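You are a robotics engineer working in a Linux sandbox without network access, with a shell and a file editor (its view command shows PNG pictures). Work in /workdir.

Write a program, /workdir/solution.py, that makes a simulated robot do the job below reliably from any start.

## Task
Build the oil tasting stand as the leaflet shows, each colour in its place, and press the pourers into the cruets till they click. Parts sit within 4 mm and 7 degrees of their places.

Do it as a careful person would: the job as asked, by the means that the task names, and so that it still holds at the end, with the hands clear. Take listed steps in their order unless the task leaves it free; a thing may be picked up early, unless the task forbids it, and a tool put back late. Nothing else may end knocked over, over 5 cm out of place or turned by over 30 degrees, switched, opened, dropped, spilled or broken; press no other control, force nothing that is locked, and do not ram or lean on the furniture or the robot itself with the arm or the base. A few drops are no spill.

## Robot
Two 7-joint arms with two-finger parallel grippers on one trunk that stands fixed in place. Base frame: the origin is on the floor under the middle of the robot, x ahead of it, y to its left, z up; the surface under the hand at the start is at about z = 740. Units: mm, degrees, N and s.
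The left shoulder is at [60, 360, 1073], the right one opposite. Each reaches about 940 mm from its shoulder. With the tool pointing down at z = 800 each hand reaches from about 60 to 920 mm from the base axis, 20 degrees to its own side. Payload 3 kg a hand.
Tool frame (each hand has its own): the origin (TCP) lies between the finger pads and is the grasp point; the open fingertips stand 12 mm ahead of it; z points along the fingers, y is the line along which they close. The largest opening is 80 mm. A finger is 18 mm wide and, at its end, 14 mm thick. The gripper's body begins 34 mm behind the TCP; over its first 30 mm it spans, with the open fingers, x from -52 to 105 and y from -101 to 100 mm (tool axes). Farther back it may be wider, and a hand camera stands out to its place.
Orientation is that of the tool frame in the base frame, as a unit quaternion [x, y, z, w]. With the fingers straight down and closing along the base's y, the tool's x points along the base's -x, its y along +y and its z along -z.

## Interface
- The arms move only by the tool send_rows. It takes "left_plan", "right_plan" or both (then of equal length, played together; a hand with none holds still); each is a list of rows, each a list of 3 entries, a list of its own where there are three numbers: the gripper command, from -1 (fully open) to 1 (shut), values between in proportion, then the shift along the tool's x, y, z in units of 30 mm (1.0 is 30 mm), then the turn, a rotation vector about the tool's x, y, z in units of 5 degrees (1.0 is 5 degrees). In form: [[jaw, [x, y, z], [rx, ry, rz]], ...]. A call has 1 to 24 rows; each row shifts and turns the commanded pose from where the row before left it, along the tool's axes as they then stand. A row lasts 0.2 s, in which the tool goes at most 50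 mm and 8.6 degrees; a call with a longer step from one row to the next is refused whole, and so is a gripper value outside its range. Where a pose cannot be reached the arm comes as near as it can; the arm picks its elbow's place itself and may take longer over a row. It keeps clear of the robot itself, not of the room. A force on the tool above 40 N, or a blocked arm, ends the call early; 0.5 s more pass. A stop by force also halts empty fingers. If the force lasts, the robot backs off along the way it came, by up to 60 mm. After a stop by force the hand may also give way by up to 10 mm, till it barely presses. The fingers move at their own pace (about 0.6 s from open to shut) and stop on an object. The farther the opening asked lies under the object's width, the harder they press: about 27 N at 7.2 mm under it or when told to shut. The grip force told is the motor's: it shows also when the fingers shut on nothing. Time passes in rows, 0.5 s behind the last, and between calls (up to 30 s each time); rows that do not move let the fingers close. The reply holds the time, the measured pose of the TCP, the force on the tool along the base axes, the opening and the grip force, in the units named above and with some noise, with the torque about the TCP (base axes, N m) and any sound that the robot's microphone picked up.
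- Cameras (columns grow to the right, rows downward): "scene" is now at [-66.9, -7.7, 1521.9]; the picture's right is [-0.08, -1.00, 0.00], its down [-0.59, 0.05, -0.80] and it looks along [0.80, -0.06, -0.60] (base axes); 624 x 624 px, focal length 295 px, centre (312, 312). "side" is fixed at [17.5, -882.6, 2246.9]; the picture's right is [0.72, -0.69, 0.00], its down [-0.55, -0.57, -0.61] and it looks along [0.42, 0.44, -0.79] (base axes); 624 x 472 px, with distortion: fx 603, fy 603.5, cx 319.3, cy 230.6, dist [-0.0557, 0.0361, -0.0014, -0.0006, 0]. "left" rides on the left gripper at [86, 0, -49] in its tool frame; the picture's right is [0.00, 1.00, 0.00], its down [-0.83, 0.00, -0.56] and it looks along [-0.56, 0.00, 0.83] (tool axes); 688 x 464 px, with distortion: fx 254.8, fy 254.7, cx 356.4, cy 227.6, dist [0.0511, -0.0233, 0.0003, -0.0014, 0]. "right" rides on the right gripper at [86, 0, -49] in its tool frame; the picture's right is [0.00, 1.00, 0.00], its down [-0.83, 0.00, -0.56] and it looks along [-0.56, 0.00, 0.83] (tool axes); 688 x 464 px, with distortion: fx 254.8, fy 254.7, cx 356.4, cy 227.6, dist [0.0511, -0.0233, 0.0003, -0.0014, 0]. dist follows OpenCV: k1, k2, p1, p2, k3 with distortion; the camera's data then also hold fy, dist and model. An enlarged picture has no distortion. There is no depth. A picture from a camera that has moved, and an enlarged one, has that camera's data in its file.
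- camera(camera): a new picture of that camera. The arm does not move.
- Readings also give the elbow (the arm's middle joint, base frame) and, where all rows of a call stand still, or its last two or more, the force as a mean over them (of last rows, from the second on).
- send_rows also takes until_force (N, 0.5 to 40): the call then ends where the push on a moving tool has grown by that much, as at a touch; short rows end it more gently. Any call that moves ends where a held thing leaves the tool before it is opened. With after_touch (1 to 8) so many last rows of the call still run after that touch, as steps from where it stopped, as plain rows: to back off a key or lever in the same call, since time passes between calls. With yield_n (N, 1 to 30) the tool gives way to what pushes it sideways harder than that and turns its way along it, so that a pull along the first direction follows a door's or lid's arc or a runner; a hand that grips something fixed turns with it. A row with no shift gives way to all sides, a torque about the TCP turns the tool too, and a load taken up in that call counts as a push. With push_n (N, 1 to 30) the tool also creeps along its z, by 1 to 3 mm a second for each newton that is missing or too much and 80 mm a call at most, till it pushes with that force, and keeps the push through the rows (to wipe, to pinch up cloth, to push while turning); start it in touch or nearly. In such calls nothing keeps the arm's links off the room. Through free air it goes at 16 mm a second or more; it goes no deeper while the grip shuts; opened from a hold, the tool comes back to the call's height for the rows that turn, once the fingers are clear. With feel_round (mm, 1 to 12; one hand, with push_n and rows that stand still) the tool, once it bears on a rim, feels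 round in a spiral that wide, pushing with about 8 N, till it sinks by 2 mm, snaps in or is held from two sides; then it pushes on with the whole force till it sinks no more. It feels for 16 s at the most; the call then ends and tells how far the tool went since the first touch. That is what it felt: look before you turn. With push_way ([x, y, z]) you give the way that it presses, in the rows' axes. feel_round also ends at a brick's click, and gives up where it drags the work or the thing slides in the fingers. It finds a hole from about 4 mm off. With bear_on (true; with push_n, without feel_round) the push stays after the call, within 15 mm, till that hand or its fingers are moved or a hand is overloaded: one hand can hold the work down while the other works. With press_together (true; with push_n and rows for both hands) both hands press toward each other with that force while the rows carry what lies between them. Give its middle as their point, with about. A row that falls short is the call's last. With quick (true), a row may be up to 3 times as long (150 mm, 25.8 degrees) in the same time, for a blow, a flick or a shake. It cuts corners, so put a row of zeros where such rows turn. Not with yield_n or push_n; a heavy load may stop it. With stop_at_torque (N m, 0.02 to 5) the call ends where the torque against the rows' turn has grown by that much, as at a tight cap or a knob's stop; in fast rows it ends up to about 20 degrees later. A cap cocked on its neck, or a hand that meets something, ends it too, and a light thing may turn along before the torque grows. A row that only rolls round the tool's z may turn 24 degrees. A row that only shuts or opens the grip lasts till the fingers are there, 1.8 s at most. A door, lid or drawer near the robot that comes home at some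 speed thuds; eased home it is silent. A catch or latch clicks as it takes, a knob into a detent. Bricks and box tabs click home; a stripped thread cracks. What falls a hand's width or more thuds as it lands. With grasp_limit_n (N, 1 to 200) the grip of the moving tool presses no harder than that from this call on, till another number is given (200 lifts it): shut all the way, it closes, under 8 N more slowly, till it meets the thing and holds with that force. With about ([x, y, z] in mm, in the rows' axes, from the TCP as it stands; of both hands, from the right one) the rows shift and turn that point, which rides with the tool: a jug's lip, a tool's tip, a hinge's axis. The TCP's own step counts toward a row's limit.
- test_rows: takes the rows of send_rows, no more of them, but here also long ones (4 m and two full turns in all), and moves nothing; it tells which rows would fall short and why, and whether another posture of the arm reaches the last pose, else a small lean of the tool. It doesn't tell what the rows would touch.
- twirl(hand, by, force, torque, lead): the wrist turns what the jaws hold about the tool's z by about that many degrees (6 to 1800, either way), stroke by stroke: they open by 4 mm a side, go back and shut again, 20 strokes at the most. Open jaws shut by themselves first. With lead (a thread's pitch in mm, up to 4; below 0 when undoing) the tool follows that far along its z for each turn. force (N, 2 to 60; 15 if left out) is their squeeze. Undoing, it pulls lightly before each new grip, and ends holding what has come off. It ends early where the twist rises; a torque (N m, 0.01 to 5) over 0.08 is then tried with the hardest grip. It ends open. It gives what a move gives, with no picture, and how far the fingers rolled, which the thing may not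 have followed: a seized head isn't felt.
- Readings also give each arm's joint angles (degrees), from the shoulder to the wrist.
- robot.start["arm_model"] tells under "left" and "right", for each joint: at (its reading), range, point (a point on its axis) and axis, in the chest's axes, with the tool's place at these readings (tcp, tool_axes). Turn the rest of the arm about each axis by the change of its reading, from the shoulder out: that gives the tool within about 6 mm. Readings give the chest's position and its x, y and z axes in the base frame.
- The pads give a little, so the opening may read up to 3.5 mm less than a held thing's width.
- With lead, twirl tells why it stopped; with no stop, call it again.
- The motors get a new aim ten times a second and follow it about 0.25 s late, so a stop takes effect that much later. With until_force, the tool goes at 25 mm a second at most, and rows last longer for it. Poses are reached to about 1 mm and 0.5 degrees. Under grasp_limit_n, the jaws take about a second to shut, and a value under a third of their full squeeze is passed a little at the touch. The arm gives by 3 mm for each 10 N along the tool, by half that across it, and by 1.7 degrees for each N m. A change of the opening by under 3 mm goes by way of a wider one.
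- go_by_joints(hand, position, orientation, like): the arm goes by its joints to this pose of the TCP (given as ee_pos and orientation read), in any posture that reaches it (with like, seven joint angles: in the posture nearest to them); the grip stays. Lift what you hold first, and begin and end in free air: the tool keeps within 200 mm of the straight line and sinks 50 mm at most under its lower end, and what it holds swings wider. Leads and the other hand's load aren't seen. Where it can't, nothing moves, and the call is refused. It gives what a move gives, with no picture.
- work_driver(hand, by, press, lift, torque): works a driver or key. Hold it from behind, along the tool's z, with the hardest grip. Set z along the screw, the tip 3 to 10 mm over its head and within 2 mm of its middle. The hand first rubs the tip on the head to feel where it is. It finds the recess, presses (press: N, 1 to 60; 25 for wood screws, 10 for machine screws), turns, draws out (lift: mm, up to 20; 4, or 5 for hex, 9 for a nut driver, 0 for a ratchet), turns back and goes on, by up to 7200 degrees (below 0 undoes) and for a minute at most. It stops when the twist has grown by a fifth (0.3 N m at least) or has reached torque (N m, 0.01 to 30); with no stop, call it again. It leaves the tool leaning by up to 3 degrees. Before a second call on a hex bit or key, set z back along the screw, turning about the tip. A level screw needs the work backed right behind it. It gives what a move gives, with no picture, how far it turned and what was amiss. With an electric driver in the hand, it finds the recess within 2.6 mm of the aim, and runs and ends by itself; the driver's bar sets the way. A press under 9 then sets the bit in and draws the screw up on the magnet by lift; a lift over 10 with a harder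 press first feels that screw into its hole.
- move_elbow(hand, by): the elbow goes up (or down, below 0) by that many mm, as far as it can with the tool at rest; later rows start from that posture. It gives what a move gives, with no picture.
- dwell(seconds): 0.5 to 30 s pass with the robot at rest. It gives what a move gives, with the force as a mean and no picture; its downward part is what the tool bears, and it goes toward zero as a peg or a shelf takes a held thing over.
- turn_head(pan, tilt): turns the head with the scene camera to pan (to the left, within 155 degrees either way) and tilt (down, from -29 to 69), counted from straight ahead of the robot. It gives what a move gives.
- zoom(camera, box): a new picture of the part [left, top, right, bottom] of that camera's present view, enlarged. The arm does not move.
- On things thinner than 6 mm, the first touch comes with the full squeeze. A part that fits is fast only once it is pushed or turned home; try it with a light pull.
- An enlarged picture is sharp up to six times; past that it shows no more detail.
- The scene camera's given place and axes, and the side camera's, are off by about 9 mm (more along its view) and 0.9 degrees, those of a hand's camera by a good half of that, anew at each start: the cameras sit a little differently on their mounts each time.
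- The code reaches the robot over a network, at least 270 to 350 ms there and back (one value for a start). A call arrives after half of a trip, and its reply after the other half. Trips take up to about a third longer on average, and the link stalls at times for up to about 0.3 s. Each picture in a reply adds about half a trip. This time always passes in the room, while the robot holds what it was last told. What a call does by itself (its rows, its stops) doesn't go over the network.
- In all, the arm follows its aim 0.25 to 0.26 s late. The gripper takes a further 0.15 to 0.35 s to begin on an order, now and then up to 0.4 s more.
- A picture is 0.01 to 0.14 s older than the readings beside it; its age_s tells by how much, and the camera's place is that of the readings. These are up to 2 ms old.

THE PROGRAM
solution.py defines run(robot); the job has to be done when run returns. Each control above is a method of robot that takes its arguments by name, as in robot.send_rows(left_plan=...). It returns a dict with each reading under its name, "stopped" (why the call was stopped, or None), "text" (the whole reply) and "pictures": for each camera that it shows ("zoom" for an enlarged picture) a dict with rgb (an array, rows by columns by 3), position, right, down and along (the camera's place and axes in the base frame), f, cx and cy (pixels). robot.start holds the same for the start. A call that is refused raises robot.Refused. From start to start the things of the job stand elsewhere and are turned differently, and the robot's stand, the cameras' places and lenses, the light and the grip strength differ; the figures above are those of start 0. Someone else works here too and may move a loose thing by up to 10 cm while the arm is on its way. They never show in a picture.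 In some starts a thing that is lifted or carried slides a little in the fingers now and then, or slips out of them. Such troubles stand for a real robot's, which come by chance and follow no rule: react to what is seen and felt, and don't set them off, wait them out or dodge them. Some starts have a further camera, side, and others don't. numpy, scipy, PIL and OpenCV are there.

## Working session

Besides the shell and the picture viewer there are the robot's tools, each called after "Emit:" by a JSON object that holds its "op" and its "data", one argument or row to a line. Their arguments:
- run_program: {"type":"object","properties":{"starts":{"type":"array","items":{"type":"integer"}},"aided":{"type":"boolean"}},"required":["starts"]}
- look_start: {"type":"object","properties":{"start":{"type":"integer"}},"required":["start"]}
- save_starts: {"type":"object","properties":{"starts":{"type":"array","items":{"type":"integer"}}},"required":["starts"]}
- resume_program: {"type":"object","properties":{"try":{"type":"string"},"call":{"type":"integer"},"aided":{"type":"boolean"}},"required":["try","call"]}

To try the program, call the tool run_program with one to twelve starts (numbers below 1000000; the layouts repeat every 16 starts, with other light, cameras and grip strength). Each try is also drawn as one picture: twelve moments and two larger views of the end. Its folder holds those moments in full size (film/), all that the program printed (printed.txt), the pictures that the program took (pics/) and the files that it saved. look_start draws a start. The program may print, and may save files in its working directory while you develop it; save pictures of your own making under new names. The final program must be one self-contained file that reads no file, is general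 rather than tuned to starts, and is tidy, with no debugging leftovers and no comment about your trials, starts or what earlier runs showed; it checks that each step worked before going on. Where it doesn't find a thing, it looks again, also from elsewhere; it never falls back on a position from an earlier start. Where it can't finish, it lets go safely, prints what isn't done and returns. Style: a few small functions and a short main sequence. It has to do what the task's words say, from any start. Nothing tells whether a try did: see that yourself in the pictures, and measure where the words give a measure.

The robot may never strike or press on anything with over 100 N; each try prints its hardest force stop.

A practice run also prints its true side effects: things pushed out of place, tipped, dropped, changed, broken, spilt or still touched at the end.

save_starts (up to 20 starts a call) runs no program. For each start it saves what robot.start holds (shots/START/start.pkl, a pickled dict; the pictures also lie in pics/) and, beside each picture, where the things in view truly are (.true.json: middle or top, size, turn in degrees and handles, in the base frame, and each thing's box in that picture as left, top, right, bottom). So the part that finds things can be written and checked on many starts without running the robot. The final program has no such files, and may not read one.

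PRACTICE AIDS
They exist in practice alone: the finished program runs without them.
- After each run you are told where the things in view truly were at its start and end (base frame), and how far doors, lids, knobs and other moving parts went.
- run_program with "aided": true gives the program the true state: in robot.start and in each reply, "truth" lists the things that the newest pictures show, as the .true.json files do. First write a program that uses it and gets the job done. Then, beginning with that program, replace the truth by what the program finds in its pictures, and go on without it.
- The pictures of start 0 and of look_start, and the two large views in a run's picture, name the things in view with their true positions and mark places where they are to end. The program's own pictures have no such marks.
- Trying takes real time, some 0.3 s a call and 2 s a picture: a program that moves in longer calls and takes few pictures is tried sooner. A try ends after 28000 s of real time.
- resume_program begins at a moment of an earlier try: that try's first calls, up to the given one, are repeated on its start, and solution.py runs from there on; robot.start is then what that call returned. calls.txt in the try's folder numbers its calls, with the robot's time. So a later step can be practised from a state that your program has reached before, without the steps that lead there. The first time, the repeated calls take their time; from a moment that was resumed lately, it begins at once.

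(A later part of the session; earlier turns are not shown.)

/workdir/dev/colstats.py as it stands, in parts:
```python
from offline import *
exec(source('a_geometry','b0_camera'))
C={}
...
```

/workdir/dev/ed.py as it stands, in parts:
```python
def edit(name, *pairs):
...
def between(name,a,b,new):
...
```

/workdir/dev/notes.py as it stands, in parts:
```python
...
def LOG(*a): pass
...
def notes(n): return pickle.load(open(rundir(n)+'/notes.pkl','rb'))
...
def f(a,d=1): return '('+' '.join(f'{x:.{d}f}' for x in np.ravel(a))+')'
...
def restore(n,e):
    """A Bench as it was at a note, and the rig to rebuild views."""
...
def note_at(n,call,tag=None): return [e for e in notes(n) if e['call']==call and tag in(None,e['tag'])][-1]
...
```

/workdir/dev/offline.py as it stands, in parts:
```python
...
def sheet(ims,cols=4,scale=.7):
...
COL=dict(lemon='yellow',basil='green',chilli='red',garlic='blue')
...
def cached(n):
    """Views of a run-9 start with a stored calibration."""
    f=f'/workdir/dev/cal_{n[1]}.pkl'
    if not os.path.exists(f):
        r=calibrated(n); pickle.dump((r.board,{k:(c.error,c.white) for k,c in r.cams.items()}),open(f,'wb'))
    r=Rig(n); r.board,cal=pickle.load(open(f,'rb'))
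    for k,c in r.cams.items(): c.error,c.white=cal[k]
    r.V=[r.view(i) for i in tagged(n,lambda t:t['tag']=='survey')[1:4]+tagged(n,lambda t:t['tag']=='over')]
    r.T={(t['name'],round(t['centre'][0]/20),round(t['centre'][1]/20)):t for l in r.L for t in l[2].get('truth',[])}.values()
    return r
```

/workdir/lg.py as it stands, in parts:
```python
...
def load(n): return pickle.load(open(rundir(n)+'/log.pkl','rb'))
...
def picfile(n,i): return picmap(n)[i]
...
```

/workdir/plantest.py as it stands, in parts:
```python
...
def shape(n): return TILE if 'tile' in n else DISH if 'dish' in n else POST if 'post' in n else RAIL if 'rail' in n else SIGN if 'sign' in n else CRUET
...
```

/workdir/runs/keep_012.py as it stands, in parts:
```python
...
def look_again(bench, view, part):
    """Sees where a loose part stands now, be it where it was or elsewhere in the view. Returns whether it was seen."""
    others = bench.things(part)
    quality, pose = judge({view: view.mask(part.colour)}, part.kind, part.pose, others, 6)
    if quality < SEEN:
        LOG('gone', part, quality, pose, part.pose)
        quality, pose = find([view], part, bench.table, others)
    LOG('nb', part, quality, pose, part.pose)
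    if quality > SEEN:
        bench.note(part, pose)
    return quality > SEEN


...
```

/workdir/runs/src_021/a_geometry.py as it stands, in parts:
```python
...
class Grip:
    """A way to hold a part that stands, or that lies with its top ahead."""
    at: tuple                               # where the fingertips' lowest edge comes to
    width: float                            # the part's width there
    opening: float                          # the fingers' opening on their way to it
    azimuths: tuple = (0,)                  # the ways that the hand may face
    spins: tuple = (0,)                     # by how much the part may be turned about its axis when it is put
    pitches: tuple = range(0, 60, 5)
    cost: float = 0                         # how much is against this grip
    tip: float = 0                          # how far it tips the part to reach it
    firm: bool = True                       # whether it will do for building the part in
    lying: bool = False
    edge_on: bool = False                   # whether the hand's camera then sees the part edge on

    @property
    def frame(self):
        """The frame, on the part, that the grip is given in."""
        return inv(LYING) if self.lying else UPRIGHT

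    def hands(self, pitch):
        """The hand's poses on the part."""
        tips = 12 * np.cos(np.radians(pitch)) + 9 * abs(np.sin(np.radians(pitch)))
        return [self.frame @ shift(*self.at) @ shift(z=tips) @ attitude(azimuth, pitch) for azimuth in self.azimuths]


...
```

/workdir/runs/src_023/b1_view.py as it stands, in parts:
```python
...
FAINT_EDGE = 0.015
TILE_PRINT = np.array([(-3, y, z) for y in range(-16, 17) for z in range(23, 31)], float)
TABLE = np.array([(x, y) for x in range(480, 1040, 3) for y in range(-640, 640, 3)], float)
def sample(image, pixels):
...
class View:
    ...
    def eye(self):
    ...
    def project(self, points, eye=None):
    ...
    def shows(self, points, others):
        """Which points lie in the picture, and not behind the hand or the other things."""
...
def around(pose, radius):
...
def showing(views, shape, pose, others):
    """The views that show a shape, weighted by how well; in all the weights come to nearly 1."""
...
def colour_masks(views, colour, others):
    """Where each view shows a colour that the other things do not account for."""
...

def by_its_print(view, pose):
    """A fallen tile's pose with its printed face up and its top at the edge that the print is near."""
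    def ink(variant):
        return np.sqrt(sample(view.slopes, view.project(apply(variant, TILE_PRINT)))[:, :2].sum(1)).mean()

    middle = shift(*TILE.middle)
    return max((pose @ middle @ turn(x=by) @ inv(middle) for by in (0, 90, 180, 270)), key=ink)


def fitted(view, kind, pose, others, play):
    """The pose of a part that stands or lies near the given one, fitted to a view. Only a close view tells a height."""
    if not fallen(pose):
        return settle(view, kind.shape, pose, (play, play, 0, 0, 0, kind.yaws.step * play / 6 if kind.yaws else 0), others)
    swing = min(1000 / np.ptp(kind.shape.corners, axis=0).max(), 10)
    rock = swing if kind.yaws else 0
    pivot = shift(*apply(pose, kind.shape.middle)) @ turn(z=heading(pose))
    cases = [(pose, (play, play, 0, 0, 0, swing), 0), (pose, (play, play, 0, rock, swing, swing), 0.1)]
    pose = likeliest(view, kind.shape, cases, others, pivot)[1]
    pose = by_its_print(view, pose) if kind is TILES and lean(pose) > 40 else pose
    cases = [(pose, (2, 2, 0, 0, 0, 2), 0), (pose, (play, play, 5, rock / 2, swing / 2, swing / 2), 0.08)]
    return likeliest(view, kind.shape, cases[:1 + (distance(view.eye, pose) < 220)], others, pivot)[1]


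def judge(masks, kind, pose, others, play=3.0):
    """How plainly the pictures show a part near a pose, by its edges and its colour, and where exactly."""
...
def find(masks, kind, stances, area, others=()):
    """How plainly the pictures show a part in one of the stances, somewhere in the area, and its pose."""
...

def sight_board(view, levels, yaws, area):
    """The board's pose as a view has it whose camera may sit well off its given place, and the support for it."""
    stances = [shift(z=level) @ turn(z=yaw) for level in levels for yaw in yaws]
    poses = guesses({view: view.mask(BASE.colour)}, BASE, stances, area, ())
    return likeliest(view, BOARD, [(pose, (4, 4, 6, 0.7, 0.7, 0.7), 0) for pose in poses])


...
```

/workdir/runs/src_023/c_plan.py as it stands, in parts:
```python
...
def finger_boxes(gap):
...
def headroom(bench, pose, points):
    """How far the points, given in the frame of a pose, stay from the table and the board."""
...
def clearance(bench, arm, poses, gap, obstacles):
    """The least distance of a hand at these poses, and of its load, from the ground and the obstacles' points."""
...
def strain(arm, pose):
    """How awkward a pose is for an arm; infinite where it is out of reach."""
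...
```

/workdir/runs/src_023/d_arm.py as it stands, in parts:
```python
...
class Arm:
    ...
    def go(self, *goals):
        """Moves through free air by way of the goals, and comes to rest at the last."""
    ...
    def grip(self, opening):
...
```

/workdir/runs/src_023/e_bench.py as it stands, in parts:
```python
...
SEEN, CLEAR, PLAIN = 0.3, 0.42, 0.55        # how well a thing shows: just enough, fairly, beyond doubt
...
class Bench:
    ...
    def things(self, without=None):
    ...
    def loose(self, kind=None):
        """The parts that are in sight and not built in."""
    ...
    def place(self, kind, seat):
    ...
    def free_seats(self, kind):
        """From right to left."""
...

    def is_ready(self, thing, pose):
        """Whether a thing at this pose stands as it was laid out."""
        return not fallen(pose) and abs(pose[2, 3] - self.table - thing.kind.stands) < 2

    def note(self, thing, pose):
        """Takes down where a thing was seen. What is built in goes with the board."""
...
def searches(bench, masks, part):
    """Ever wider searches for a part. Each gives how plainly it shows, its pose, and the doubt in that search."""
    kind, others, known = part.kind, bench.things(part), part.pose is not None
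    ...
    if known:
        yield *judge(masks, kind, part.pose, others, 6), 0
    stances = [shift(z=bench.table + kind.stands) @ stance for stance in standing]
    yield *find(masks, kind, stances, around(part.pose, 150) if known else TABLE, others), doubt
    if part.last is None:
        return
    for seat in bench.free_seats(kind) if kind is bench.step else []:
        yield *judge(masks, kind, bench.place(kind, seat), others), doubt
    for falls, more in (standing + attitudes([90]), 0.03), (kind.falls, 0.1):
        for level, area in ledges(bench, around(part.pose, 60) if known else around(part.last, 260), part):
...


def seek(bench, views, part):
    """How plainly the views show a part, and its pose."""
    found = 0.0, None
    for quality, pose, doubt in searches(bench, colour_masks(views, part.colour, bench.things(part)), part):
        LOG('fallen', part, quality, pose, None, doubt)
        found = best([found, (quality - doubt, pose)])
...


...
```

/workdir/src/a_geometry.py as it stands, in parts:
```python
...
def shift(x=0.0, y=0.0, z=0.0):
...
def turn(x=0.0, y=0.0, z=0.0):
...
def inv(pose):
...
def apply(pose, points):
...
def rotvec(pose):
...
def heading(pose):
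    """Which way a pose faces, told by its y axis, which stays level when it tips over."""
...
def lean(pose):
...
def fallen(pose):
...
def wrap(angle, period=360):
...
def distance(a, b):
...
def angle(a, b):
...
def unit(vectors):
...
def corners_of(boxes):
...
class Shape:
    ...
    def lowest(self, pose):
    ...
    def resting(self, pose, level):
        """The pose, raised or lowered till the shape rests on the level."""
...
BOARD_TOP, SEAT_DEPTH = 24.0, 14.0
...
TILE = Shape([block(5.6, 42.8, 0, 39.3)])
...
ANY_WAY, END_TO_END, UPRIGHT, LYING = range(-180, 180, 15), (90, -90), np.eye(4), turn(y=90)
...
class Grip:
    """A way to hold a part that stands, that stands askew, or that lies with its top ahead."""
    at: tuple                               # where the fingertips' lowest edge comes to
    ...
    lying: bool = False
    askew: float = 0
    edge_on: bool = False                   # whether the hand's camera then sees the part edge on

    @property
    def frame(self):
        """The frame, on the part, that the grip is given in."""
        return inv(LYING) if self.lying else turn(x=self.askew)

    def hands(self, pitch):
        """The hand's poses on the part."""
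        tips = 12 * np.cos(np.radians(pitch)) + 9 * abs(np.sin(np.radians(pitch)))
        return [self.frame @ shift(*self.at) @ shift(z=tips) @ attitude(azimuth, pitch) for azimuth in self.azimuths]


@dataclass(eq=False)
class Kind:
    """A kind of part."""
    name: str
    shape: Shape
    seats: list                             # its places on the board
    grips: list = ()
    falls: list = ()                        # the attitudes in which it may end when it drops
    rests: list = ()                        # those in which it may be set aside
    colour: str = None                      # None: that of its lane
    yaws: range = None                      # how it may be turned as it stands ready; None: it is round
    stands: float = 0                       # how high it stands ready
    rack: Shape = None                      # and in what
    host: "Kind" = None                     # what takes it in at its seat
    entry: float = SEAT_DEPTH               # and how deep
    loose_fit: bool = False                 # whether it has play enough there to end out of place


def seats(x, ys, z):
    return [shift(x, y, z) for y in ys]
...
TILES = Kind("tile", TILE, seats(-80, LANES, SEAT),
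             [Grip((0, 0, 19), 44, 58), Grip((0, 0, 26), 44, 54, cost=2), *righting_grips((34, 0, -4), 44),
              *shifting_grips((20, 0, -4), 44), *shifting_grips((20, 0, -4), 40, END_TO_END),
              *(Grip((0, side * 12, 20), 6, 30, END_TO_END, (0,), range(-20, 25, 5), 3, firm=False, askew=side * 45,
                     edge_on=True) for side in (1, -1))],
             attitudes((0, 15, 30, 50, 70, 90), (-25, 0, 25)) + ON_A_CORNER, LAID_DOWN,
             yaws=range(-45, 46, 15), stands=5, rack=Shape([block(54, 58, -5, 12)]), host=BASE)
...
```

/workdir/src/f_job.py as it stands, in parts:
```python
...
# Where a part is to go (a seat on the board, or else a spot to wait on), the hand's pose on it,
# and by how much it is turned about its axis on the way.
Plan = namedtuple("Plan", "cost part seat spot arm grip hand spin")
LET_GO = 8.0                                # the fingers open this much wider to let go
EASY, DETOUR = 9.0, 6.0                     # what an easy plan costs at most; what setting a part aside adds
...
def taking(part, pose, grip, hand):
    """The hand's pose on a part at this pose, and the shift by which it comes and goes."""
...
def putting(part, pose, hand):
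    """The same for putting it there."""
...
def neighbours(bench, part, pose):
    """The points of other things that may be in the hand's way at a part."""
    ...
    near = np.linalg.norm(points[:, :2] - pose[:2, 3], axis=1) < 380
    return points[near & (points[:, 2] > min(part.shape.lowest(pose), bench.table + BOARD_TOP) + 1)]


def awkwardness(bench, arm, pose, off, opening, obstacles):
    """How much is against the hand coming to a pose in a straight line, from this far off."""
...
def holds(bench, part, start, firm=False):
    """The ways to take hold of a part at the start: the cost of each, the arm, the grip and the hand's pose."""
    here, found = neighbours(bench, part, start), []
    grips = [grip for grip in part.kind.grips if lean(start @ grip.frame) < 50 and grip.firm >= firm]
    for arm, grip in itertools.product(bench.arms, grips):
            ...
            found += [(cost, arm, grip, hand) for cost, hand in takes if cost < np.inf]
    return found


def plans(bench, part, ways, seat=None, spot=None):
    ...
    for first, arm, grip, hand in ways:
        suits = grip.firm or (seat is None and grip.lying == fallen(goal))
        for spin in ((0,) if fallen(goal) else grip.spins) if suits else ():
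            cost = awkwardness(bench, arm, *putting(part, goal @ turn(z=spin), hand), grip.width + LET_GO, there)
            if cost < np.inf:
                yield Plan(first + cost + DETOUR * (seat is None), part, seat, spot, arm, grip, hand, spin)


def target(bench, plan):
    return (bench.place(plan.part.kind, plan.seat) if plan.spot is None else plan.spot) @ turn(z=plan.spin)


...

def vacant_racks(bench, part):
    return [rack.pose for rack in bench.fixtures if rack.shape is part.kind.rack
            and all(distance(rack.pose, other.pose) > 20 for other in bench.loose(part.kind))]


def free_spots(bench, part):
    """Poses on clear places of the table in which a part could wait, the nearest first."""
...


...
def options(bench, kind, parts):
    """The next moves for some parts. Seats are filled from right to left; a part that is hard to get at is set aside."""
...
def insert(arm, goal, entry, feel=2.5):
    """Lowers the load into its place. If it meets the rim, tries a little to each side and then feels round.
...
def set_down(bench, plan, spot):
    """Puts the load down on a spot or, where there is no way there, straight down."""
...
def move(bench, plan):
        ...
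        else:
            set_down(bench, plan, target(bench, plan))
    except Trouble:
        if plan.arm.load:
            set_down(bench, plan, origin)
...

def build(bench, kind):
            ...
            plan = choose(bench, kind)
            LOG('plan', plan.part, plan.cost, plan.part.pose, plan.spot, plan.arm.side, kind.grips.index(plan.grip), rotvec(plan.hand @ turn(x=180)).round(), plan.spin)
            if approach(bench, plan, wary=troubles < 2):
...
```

```bash
cd /workdir; export OMP_NUM_THREADS=1 OPENBLAS_NUM_THREADS=1; rm -f v/a.png; cat > /tmp/q.py <<'EOF'
import sys; sys.path.insert(0,'/workdir/dev')
from notes import *
ims=[cv2.imread(picfile((25,s),i)) for s,i in ((700,101),(700,120),(701,73),(704,70),(715,79),(709,139))]
sheet(ims,3,.75)
n=(25,709); e=note_at(n,139,'trouble'); b=restore(n,e); b.rooms={}; b.step=TILES
for a in b.arms: a.pose=a.rest
part=[p for p in b.parts if str(p)=='blue tile'][0]; print(part.pose.round(2), part.shape.lowest(part.pose)-b.table)
W=holds(b,part,part.pose); print([(round(c,1),a.side,TILES.grips.index(g),rotvec(part.pose@h@turn(x=180)).round()) for c,a,g,h in W][:10])
print([r[:3,3].round() for r in vacant_racks(b,part)])
here=neighbours(b,part,part.pose); arm=b.arms[1]
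for k,g in enumerate(TILES.grips):
  if lean(part.pose@g.frame)<50:
    for p in g.pitches[::4]:
      for h in g.hands(p):
        t,off=taking(part,part.pose,g,h); print(k,p,round(heading(t)+180),round(strain(arm,t),1),round(headroom(b,t,corners_of(finger_boxes(g.opening))),1),round(clearance(b,arm,[t],g.opening,here),1),end=' | ')
    print()
EOF
python3 /tmp/q.py
```

```text
[[   0.02   -0.01    1.    684.9 ]
 [  -0.02    1.      0.01 -438.68]
 [  -1.     -0.02    0.02  757.75]
 [   0.      0.      0.      1.  ]] 14.354689454961658
[]
[array([ 690., -465.,  745.]), array([ 790., -464.,  745.]), array([ 640., -465.,  745.]), array([ 740., -465.,  745.])]
2 -30 0 1.5 11.5 -15.0 | 
3 -30 0 1.5 11.6 -15.0 | 
4 -30 0 0.3 11.2 -5.8 | 4 -30 180 4.9 11.2 -4.7 | 4 -10 0 0.3 11.3 -4.7 | 4 -10 180 4.9 11.1 -4.7 | 4 10 0 0.3 11.1 -4.7 | 4 10 180 4.9 11.3 -4.7 | 4 30 0 0.3 11.2 -4.7 | 4 30 180 4.9 11.2 -4.7 | 4 50 0 1.4 11.3 -4.7 | 4 50 180 inf 11.1 -32.2 | 
5 -30 0 0.3 11.3 -5.8 | 5 -30 180 4.9 11.2 -3.5 | 5 -10 0 0.3 11.4 -0.9 | 5 -10 180 4.9 11.1 -1.5 | 5 10 0 0.3 11.1 -1.5 | 5 10 180 4.9 11.4 -0.9 | 5 30 0 0.3 11.2 -2.2 | 5 30 180 4.9 11.3 -1.6 | 5 50 0 1.4 11.4 -2.3 | 5 50 180 inf 11.2 -32.2 | 
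6 -30 90 11.2 11.0 -2.6 | 6 -30 270 1.5 11.0 -1.2 | 6 -10 90 11.2 10.9 -3.2 | 6 -10 270 1.5 11.1 -3.2 | 6 10 90 11.2 11.1 -3.2 | 6 10 270 1.5 10.9 -3.2 | 6 30 90 11.2 11.0 -1.2 | 6 30 270 1.5 11.0 -1.2 | 6 50 90 11.2 11.0 -2.6 | 6 50 270 1.5 11.1 -10.1 | 
7 -30 90 11.2 11.1 -2.6 | 7 -30 270 1.5 11.1 -1.0 | 7 -10 90 11.2 11.0 -3.0 | 7 -10 270 1.5 11.2 -2.0 | 7 10 90 11.2 11.2 -2.0 | 7 10 270 1.5 11.0 -3.0 | 7 30 90 11.2 11.1 -1.0 | 7 30 270 1.5 11.1 -1.0 | 7 50 90 11.2 11.1 -2.5 | 7 50 270 1.5 11.2 -10.1 | 
```

View /workdir/v/a.png

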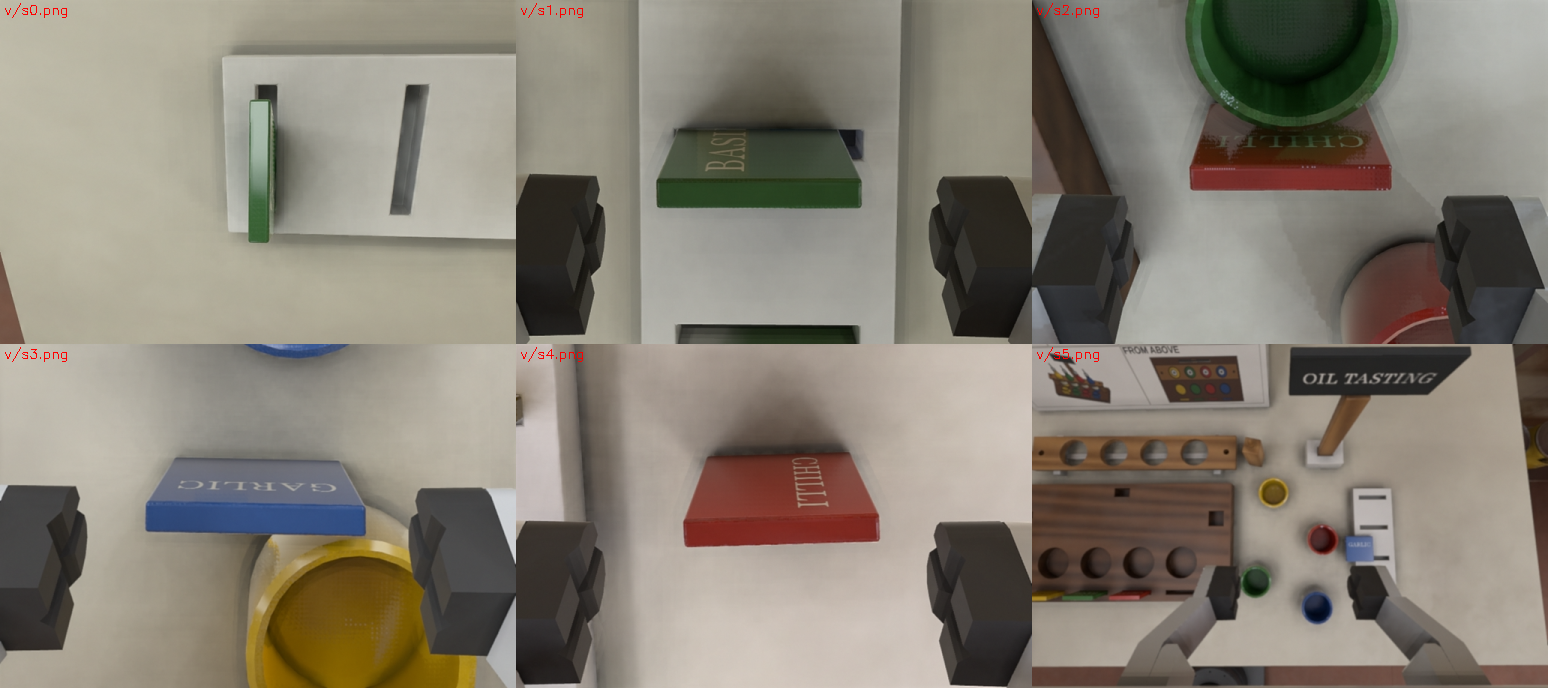

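```bash
cd /workdir; export OMP_NUM_THREADS=1 OPENBLAS_NUM_THREADS=1; cp -r src runs/src_025; cat > /tmp/e1.py <<'EOF'
from ed import *
edit('a_geometry',
('''    """A way to hold a part that stands, that stands askew, or that lies with its top ahead."""''','''    """A way to hold a part that stands, or that lies with its top ahead."""'''),
("""    askew: float = 0
""",""),
("""    edge_on: bool = False                   # whether the hand's camera then sees the part edge on
""","""    edge_on: bool = False                   # whether the hand's camera then sees the part edge on
    slant: float = 50                       # how far its frame may lean
"""),
("return inv(LYING) if self.lying else turn(x=self.askew)","return inv(LYING) if self.lying else UPRIGHT"),
("""for azimuth in self.azimuths]
""","""for azimuth in self.azimuths]

    def releases(self, goal):
        \"\"\"The ways in which the part may be turned from a goal when it is let go there.\"\"\"
        if not self.firm and self.lying != fallen(goal):
            return []
        return [UPRIGHT] if fallen(goal) else [turn(z=spin) for spin in self.spins]


class Pinch(Grip):
    \"\"\"A grip on the faces of a tile that stands on an edge or a corner. To lie down, the tile is let go leaning.\"\"\"
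    frame = None

    def __init__(self, askew):
        frame = shift(*TILE.middle) @ turn(x=askew)
        half = apply(inv(frame), TILE.corners)[:, 2].max()
        super().__init__((0, 0, 2 * half - 20), 6, 30, END_TO_END, pitches=range(-20, 25, 10), cost=3, firm=False, slant=30)
        self.frame = frame @ shift(z=-half)

    def releases(self, goal):
        return [self.frame @ turn(y=-70) @ inv(self.frame) if fallen(goal) else UPRIGHT]
"""),
("""              *(Grip((0, side * 12, 20), 6, 30, END_TO_END, (0,), range(-20, 25, 5), 3, firm=False, askew=side * 45,
                     edge_on=True) for side in (1, -1))],
""","""              *map(Pinch, range(0, 360, 45))],
"""))
between('b1_view','def by_its_print','def fitted','')
edit('b1_view',
("TILE_PRINT = np.array([(-3, y, z)","TILE_PRINT = np.array([(3, y, z)"),
("""    pose = by_its_print(view, pose) if kind is TILES and lean(pose) > 40 else pose
""",""),
("def sight_board(",'''def by_its_print(views, pose, others):
    """A dropped tile's pose with its top at the edge that the print is near. Both faces bear the print."""
    middle, inks = shift(*TILE.middle), np.zeros(4)
    quarters = [middle @ turn(x=by) @ inv(middle) for by in (0, 90, 180, 270)]
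    for view, weight in showing(views, TILE, pose, others).items():
        fit = fitted(view, TILES, pose, others, 3)
        facing = unit(apply(inv(fit @ middle), view.eye[:3, 3]))[0]
        for index, quarter in enumerate(quarters):
            points = apply(fit @ quarter, TILE_PRINT * (np.sign(facing), 1, 1))
            slopes = np.sqrt(sample(view.slopes, view.project(points))[view.shows(points, others), :2].sum(1))
            inks[index] += weight * max(abs(facing) - 0.2, 0) * slopes.sum() / (len(slopes) + 20)
    LOG('ink', None, inks * 1000, None, None)
    pose = TILE.resting(pose @ quarters[(inks * (1.2, 1, 1, 1)).argmax()], TILE.lowest(pose))
    return pose @ turn(z=180) if abs(pose[2, 0]) < 0.5 and pose[0, 0] < 0 else pose


def sight_board('''))
edit('e_bench',
("""    def is_ready(self, thing, pose):""","""    def vacant_racks(self, kind):
        return [rack.pose for rack in self.fixtures if rack.shape is kind.rack
                and all(distance(rack.pose, part.pose) > 20 for part in self.loose(kind))]

    def is_ready(self, thing, pose):"""),
("""    stances = [shift(z=bench.table + kind.stands) @ stance for stance in standing]
    yield *find(masks, kind, stances, around(part.pose, 150) if known else TABLE, others), doubt
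    if part.last is None:
        return
    for seat in bench.free_seats(kind) if kind is bench.step else []:
        yield *judge(masks, kind, bench.place(kind, seat), others), doubt
""","""    if part.last is None or not kind.rack:
        stances = [shift(z=bench.table + kind.stands) @ stance for stance in standing]
        yield *find(masks, kind, stances, around(part.pose, 150) if known else TABLE, others), doubt
    if part.last is None:
        return
    open_seats = [bench.place(kind, seat) for seat in bench.free_seats(kind) if kind is bench.step]
    for pose in bench.vacant_racks(kind) + open_seats:
        yield *judge(masks, kind, pose, others), doubt
"""),
("""    found = 0.0, None
    for quality, pose, doubt in searches(bench, colour_masks(views, part.colour, bench.things(part)), part):
""","""    others = bench.things(part)
    masks, found = colour_masks(views, part.colour, others), (0.0, None)
    for quality, pose, doubt in searches(bench, masks, part):
"""),
("""            break
    return found
""","""            break
    if part.kind is TILES and part.last is not None and found[0] > SEEN:
        return found[0], judge(masks, TILES, by_its_print(views, found[1], others), others)[1]
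    return found
"""))
between('f_job','def vacant_racks','def free_spots','')
edit('f_job',
("""# and by how much it is turned about its axis on the way.
Plan = namedtuple("Plan", "cost part seat spot arm grip hand spin")""","""# and how it is turned from that goal when it is let go.
Plan = namedtuple("Plan", "cost part seat spot arm grip hand release")"""),
("""    return points[near & (points[:, 2] > min(part.shape.lowest(pose), bench.table + BOARD_TOP) + 1)]""",
"""    return points[near & (points[:, 2] > min(part.shape.lowest(pose) + 4, bench.table + BOARD_TOP + 1))]"""),
("if lean(start @ grip.frame) < 50 and","if lean(start @ grip.frame) < grip.slant and"),
("""        suits = grip.firm or (seat is None and grip.lying == fallen(goal))
        for spin in ((0,) if fallen(goal) else grip.spins) if suits else ():
            cost = awkwardness(bench, arm, *putting(part, goal @ turn(z=spin), hand), grip.width + LET_GO, there)
            if cost < np.inf:
                yield Plan(first + cost + DETOUR * (seat is None), part, seat, spot, arm, grip, hand, spin)
""","""        for release in grip.releases(goal):
            cost = awkwardness(bench, arm, *putting(part, goal @ release, hand), grip.width + LET_GO, there)
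            if cost < np.inf:
                yield Plan(first + cost + DETOUR * (seat is None), part, seat, spot, arm, grip, hand, release)
"""),
("plan.spot) @ turn(z=plan.spin)","plan.spot) @ plan.release"),
("vacant_racks(bench, part)\n    if not ways","bench.vacant_racks(part.kind)\n    if not ways"),
("""            set_down(bench, plan, target(bench, plan))
""","""            set_down(bench, plan, target(bench, plan))
            plan.part.pose = plan.spot
"""),
(", plan.spin)",", round(angle(plan.release, UPRIGHT)))"))
EOF
cd dev; PYTHONPATH=. python3 /tmp/e1.py; cd ..; ./build.sh; grep -n "firm=True\|firm_ways" src/f_job.py; cat > dev/t_ink.py <<'EOF'
"""Replays the first survey after each tile drop."""
from notes import *
import offline, glob
INK=[]
offline.LOG=lambda tag,thing,q,*a: INK.append(q) if tag=='ink' else None
def cases(runs):
    for run in runs:
        for d in sorted(glob.glob(f'runs/{run:03d}_start*')):
            n=(run,int(d.split('start')[1]))
            for e in notes(n):
                if e['tag']=='trouble' and 'tile is no longer' in e['more'][0]: yield n,e
for k,(n,tr) in enumerate(cases([int(a) for a in sys.argv[2:]])):
    if k%2!=int(sys.argv[1]): continue
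    L=load(n); name=' '.join(tr['more'][0].split()[1:3]); b=restore(n,tr); b.step=TILES; b.rooms={}
    b.fixtures=[x for x in b.fixtures if x.shape is not TILES.rack or abs(x.pose[1,3]+465)<10]
    part=[p for p in b.parts if str(p)==name][0]; word={v:k for k,v in COL.items()}[part.colour]
    side=[k[:-5] for k in L[tr['call']][1] if k.endswith('_plan')][0]; part.last=shift(*L[tr['call']][2][side+'_ee_pos'])
    idx=[i for i in range(tr['call'],len(L)) if L[i][0]=='zoom'][:6]; views=[b.rig.view(i) for i in idx]
    T=[t for i in idx for t in L[i][2]['truth'] if t['name']==word+' tile'][-1]
    t0=time.time(); INK.clear(); q,pose=seek(b,views,part); t1=time.time()
    if pose is None: print(n,'none'); continue
    b.note(part,pose)
    for a in b.arms: a.pose=a.rest
    ps=sorted(options(b,TILES,[part]),key=lambda p:p.cost)[:1]
    print(n,f"true{f(T['centre'],0)} h{wrap(T['yaw']+90):.0f} t{T['tilt']} | {q:.2f} d{f(apply(pose,TILE.middle)-T['centre'],0)} h{heading(pose):.0f} t{lean(pose):.0f} ink{f(INK,1)} {t1-t0:.0f}s |",
      [(round(p.cost,1),p.arm.side,TILES.grips.index(p.grip),p.seat,None if p.spot is None else (f(p.spot[:3,3],0),round(lean(p.spot)),round(heading(p.spot)))) for p in ps],f'{time.time()-t1:.0f}s',flush=True)
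EOF
(python3 dev/t_ink.py 0 25 21 19 17 16 > /tmp/o0.txt 2>&1 & python3 dev/t_ink.py 1 25 21 19 17 16 > /tmp/o1.txt 2>&1; wait); cat /tmp/o0.txt /tmp/o1.txt | sed 's/np.float64//g' | sort
```

```text
1608 solution.py
99:        firm_ways = holds(bench, part, spot, firm=True)
100:        return (plan.cost for goal in goals for plan in plans(bench, part, firm_ways, *goal))
120:                  for plan in plans(bench, part, holds(bench, part, part.pose, firm=True), seat)]
(16, 403) true(648 7 784) h0 t0 | 0.64 d(0 0 -1) h0 t0 ink(7.5 5.5 2.8 4.5) 8s | [((8.0), 'left', 1, 0, None)] 0s
(16, 411) true(640 -464 765) h0 t0 | 0.67 d(0 0 1) h0 t0 ink(18.0 13.8 10.0 13.1) 1s | [((4.9), 'right', 1, 1, None)] 0s
(17, 501) true(740 -465 765) h0 t0 | 0.67 d(-1 -1 -1) h1 t0 ink(8.9 6.5 7.3 6.8) 1s | [((5.9), 'right', 1, 0, None)] 0s
(19, 512) true(690 -466 765) h0 t0 | 0.65 d(1 0 -1) h0 t0 ink(9.6 7.2 5.6 7.2) 0s | [((0.7), 'right', 0, 3, None)] 0s
(21, 513) true(634 -376 780) h24 t50 | 0.55 d(-1 -1 -3) h23 t51 ink(18.8 9.2 19.4 28.4) 33s | [((12.6), 'right', 15, None, ('(691 -466 745)', 0, 0))] 0s
(25, 700) true(640 -469 772) h0 t69 | 0.50 d(-3 -4 -4) h-10 t65 ink(5.3 2.0 6.7 9.8) 39s | [((12.3), 'right', 15, None, ('(691 -465 745)', 0, 0))] 0s
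(25, 701) true(655 -286 760) h-19 t0 | 0.60 d(-0 -1 -0) h-18 t0 ink(18.2 9.8 4.5 10.1) 3s | [((5.1), 'right', 1, 2, None)] 0s
(25, 702) true(687 -410 743) h0 t90 | 0.69 d(2 5 8) h3 t75 ink(17.0 33.4 16.4 5.7) 6s | [] 0s
(25, 702) true(708 -457 759) h-7 t90 | 0.66 d(1 0 2) h-7 t89 ink(2.0 16.6 46.9 17.1) 9s | [((6.8), 'right', 2, 3, None)] 0s
(25, 703) true(715 -440 776) h-1 t0 | 0.49 d(-4 -3 -16) h177 t180 ink(2.6 4.1 7.0 5.3) 45s | [] 0s
(25, 704) true(659 -330 743) h47 t90 | 0.76 d(-0 -1 -1) h47 t90 ink(51.4 22.2 5.1 22.5) 7s | [] 0s
(25, 704) true(664 -322 760) h0 t0 | 0.65 d(0 0 -1) h1 t0 ink(11.1 7.2 4.7 6.9) 2s | [((7.2), 'right', 1, 3, None)] 0s
(25, 705) true(658 -52 784) h0 t0 | 0.65 d(0 -0 -1) h-0 t0 ink(5.1 2.7 2.0 3.3) 5s | [((4.8), 'left', 1, 0, None)] 0s
(25, 706) true(668 -7 767) h0 t90 | 0.74 d(0 -0 2) h-0 t92 ink(3.5 18.4 47.3 22.1) 9s | [((13.1), 'right', 3, 1, None)] 0s
(25, 707) true(584 -149 743) h-2 t90 | 0.76 d(0 -1 0) h-1 t90 ink(43.7 17.2 1.8 16.6) 7s | [((13.2), 'right', 4, None, ('(590 -149 743)', 90, -180))] 4s
(25, 708) true(641 -292 760) h0 t0 | 0.65 d(-1 -0 0) h1 t0 ink(17.0 8.7 3.8 8.8) 3s | [((4.4), 'right', 1, 1, None)] 0s
(25, 709) true(705 -438 759) h0 t90 | 0.64 d(-1 -0 0) h-1 t91 ink(28.0 12.7 3.5 13.9) 11s | [] 0s
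(25, 714) true(717 -465 759) h0 t90 | 0.57 d(2 1 2) h180 t89 ink(7.7 20.2 42.3 23.1) 8s | [((8.7), 'right', 2, 2, None)] 0s
(25, 715) true(718 -552 762) h-177 t90 | 0.62 d(1 -0 -1) h-1 t90 ink(3.1 7.9 4.2 1.2) 3s | [((12.2), 'right', 14, None, ('(720 -515 742)', 90, -120))] 3s
```

```bash
cd /workdir; ls; wc -l src/*.py; cat build.sh; ls dev runs | head -120
```

```text
__pycache__
ba0.pkl
ba0.py
ba1.py
build.sh
colours.py
dev
dims.py
explib.py
lg.py
meas.py
montage.py
pics
plantest.py
runs
shots
showlog.py
solution.py
src
start0
v
  375 src/a_geometry.py
   32 src/b0_camera.py
  313 src/b1_view.py
  107 src/c_plan.py
   95 src/d_arm.py
  233 src/e_bench.py
  413 src/f_job.py
 1568 total
#!/bin/sh
# dev build: program plus recorder; with an argument, also the drop hook
cd /workdir && cat src/*.py > solution.py
if [ -n "$1" ]; then printf '\n%s\n' "$1" >> solution.py; cat dev/drop.py >> solution.py; fi
cat dev/record.py >> solution.py && python3 -m py_compile solution.py && wc -l solution.py
dev:
aided.py
cal_1.pkl
cal_12.pkl
cal_18.pkl
cal_21.pkl
cal_3.pkl
cal_41.pkl
cal_46.pkl
cal_7.pkl
colstats.py
drop.py
ed.py
exp1.py
exp2.py
exp3.py
exp4.py
mk_resume.py
noclick.py
notes.py
offaim.py
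offcruet.py
offline.py
record.py
t_aim.py
t_bias.py
t_bias2.py
t_bias3.py
t_cal.py
t_cal2.py
t_cal3.py
t_cruet.py
t_dims.py
t_dims2.py
t_drop.py
t_end.py
t_fall.py
t_false.py
t_hold.py
t_hold2.py
t_ink.py
t_leaf.py
t_leaf2.py
t_mask.py
t_oak.py
t_parts.py
t_plan.py
t_pre.py
t_seek.py
t_sign.py
t_slips.py
t_small.py
t_story.py
t_survey.py
t_tmp.py
t_track.py
t_wrist.py

runs:
002_start0
003_start0
004_start0
006_start0
007_start0
008_start0
008_start16
009_start1
009_start12
009_start18
009_start21
009_start3
009_start41
009_start46
009_start7
010_start0
010_start17
010_start35
010_start52
011_start0
011_start17
011_start35
011_start52
012_start100
012_start101
012_start102
012_start103
012_start104
012_start105
012_start106
012_start107
013_start128
013_start129
013_start130
013_start133
013_start135
013_start142
013_start200
013_start201
014_start0
015_start300
015_start301
015_start302
015_start303
015_start304
015_start305
015_start306
015_start307
016_start400
016_start401
016_start402
016_start403
016_start404
016_start405
016_start406
016_start407
016_start408
016_start409
016_start410
016_start411
017_start500
```

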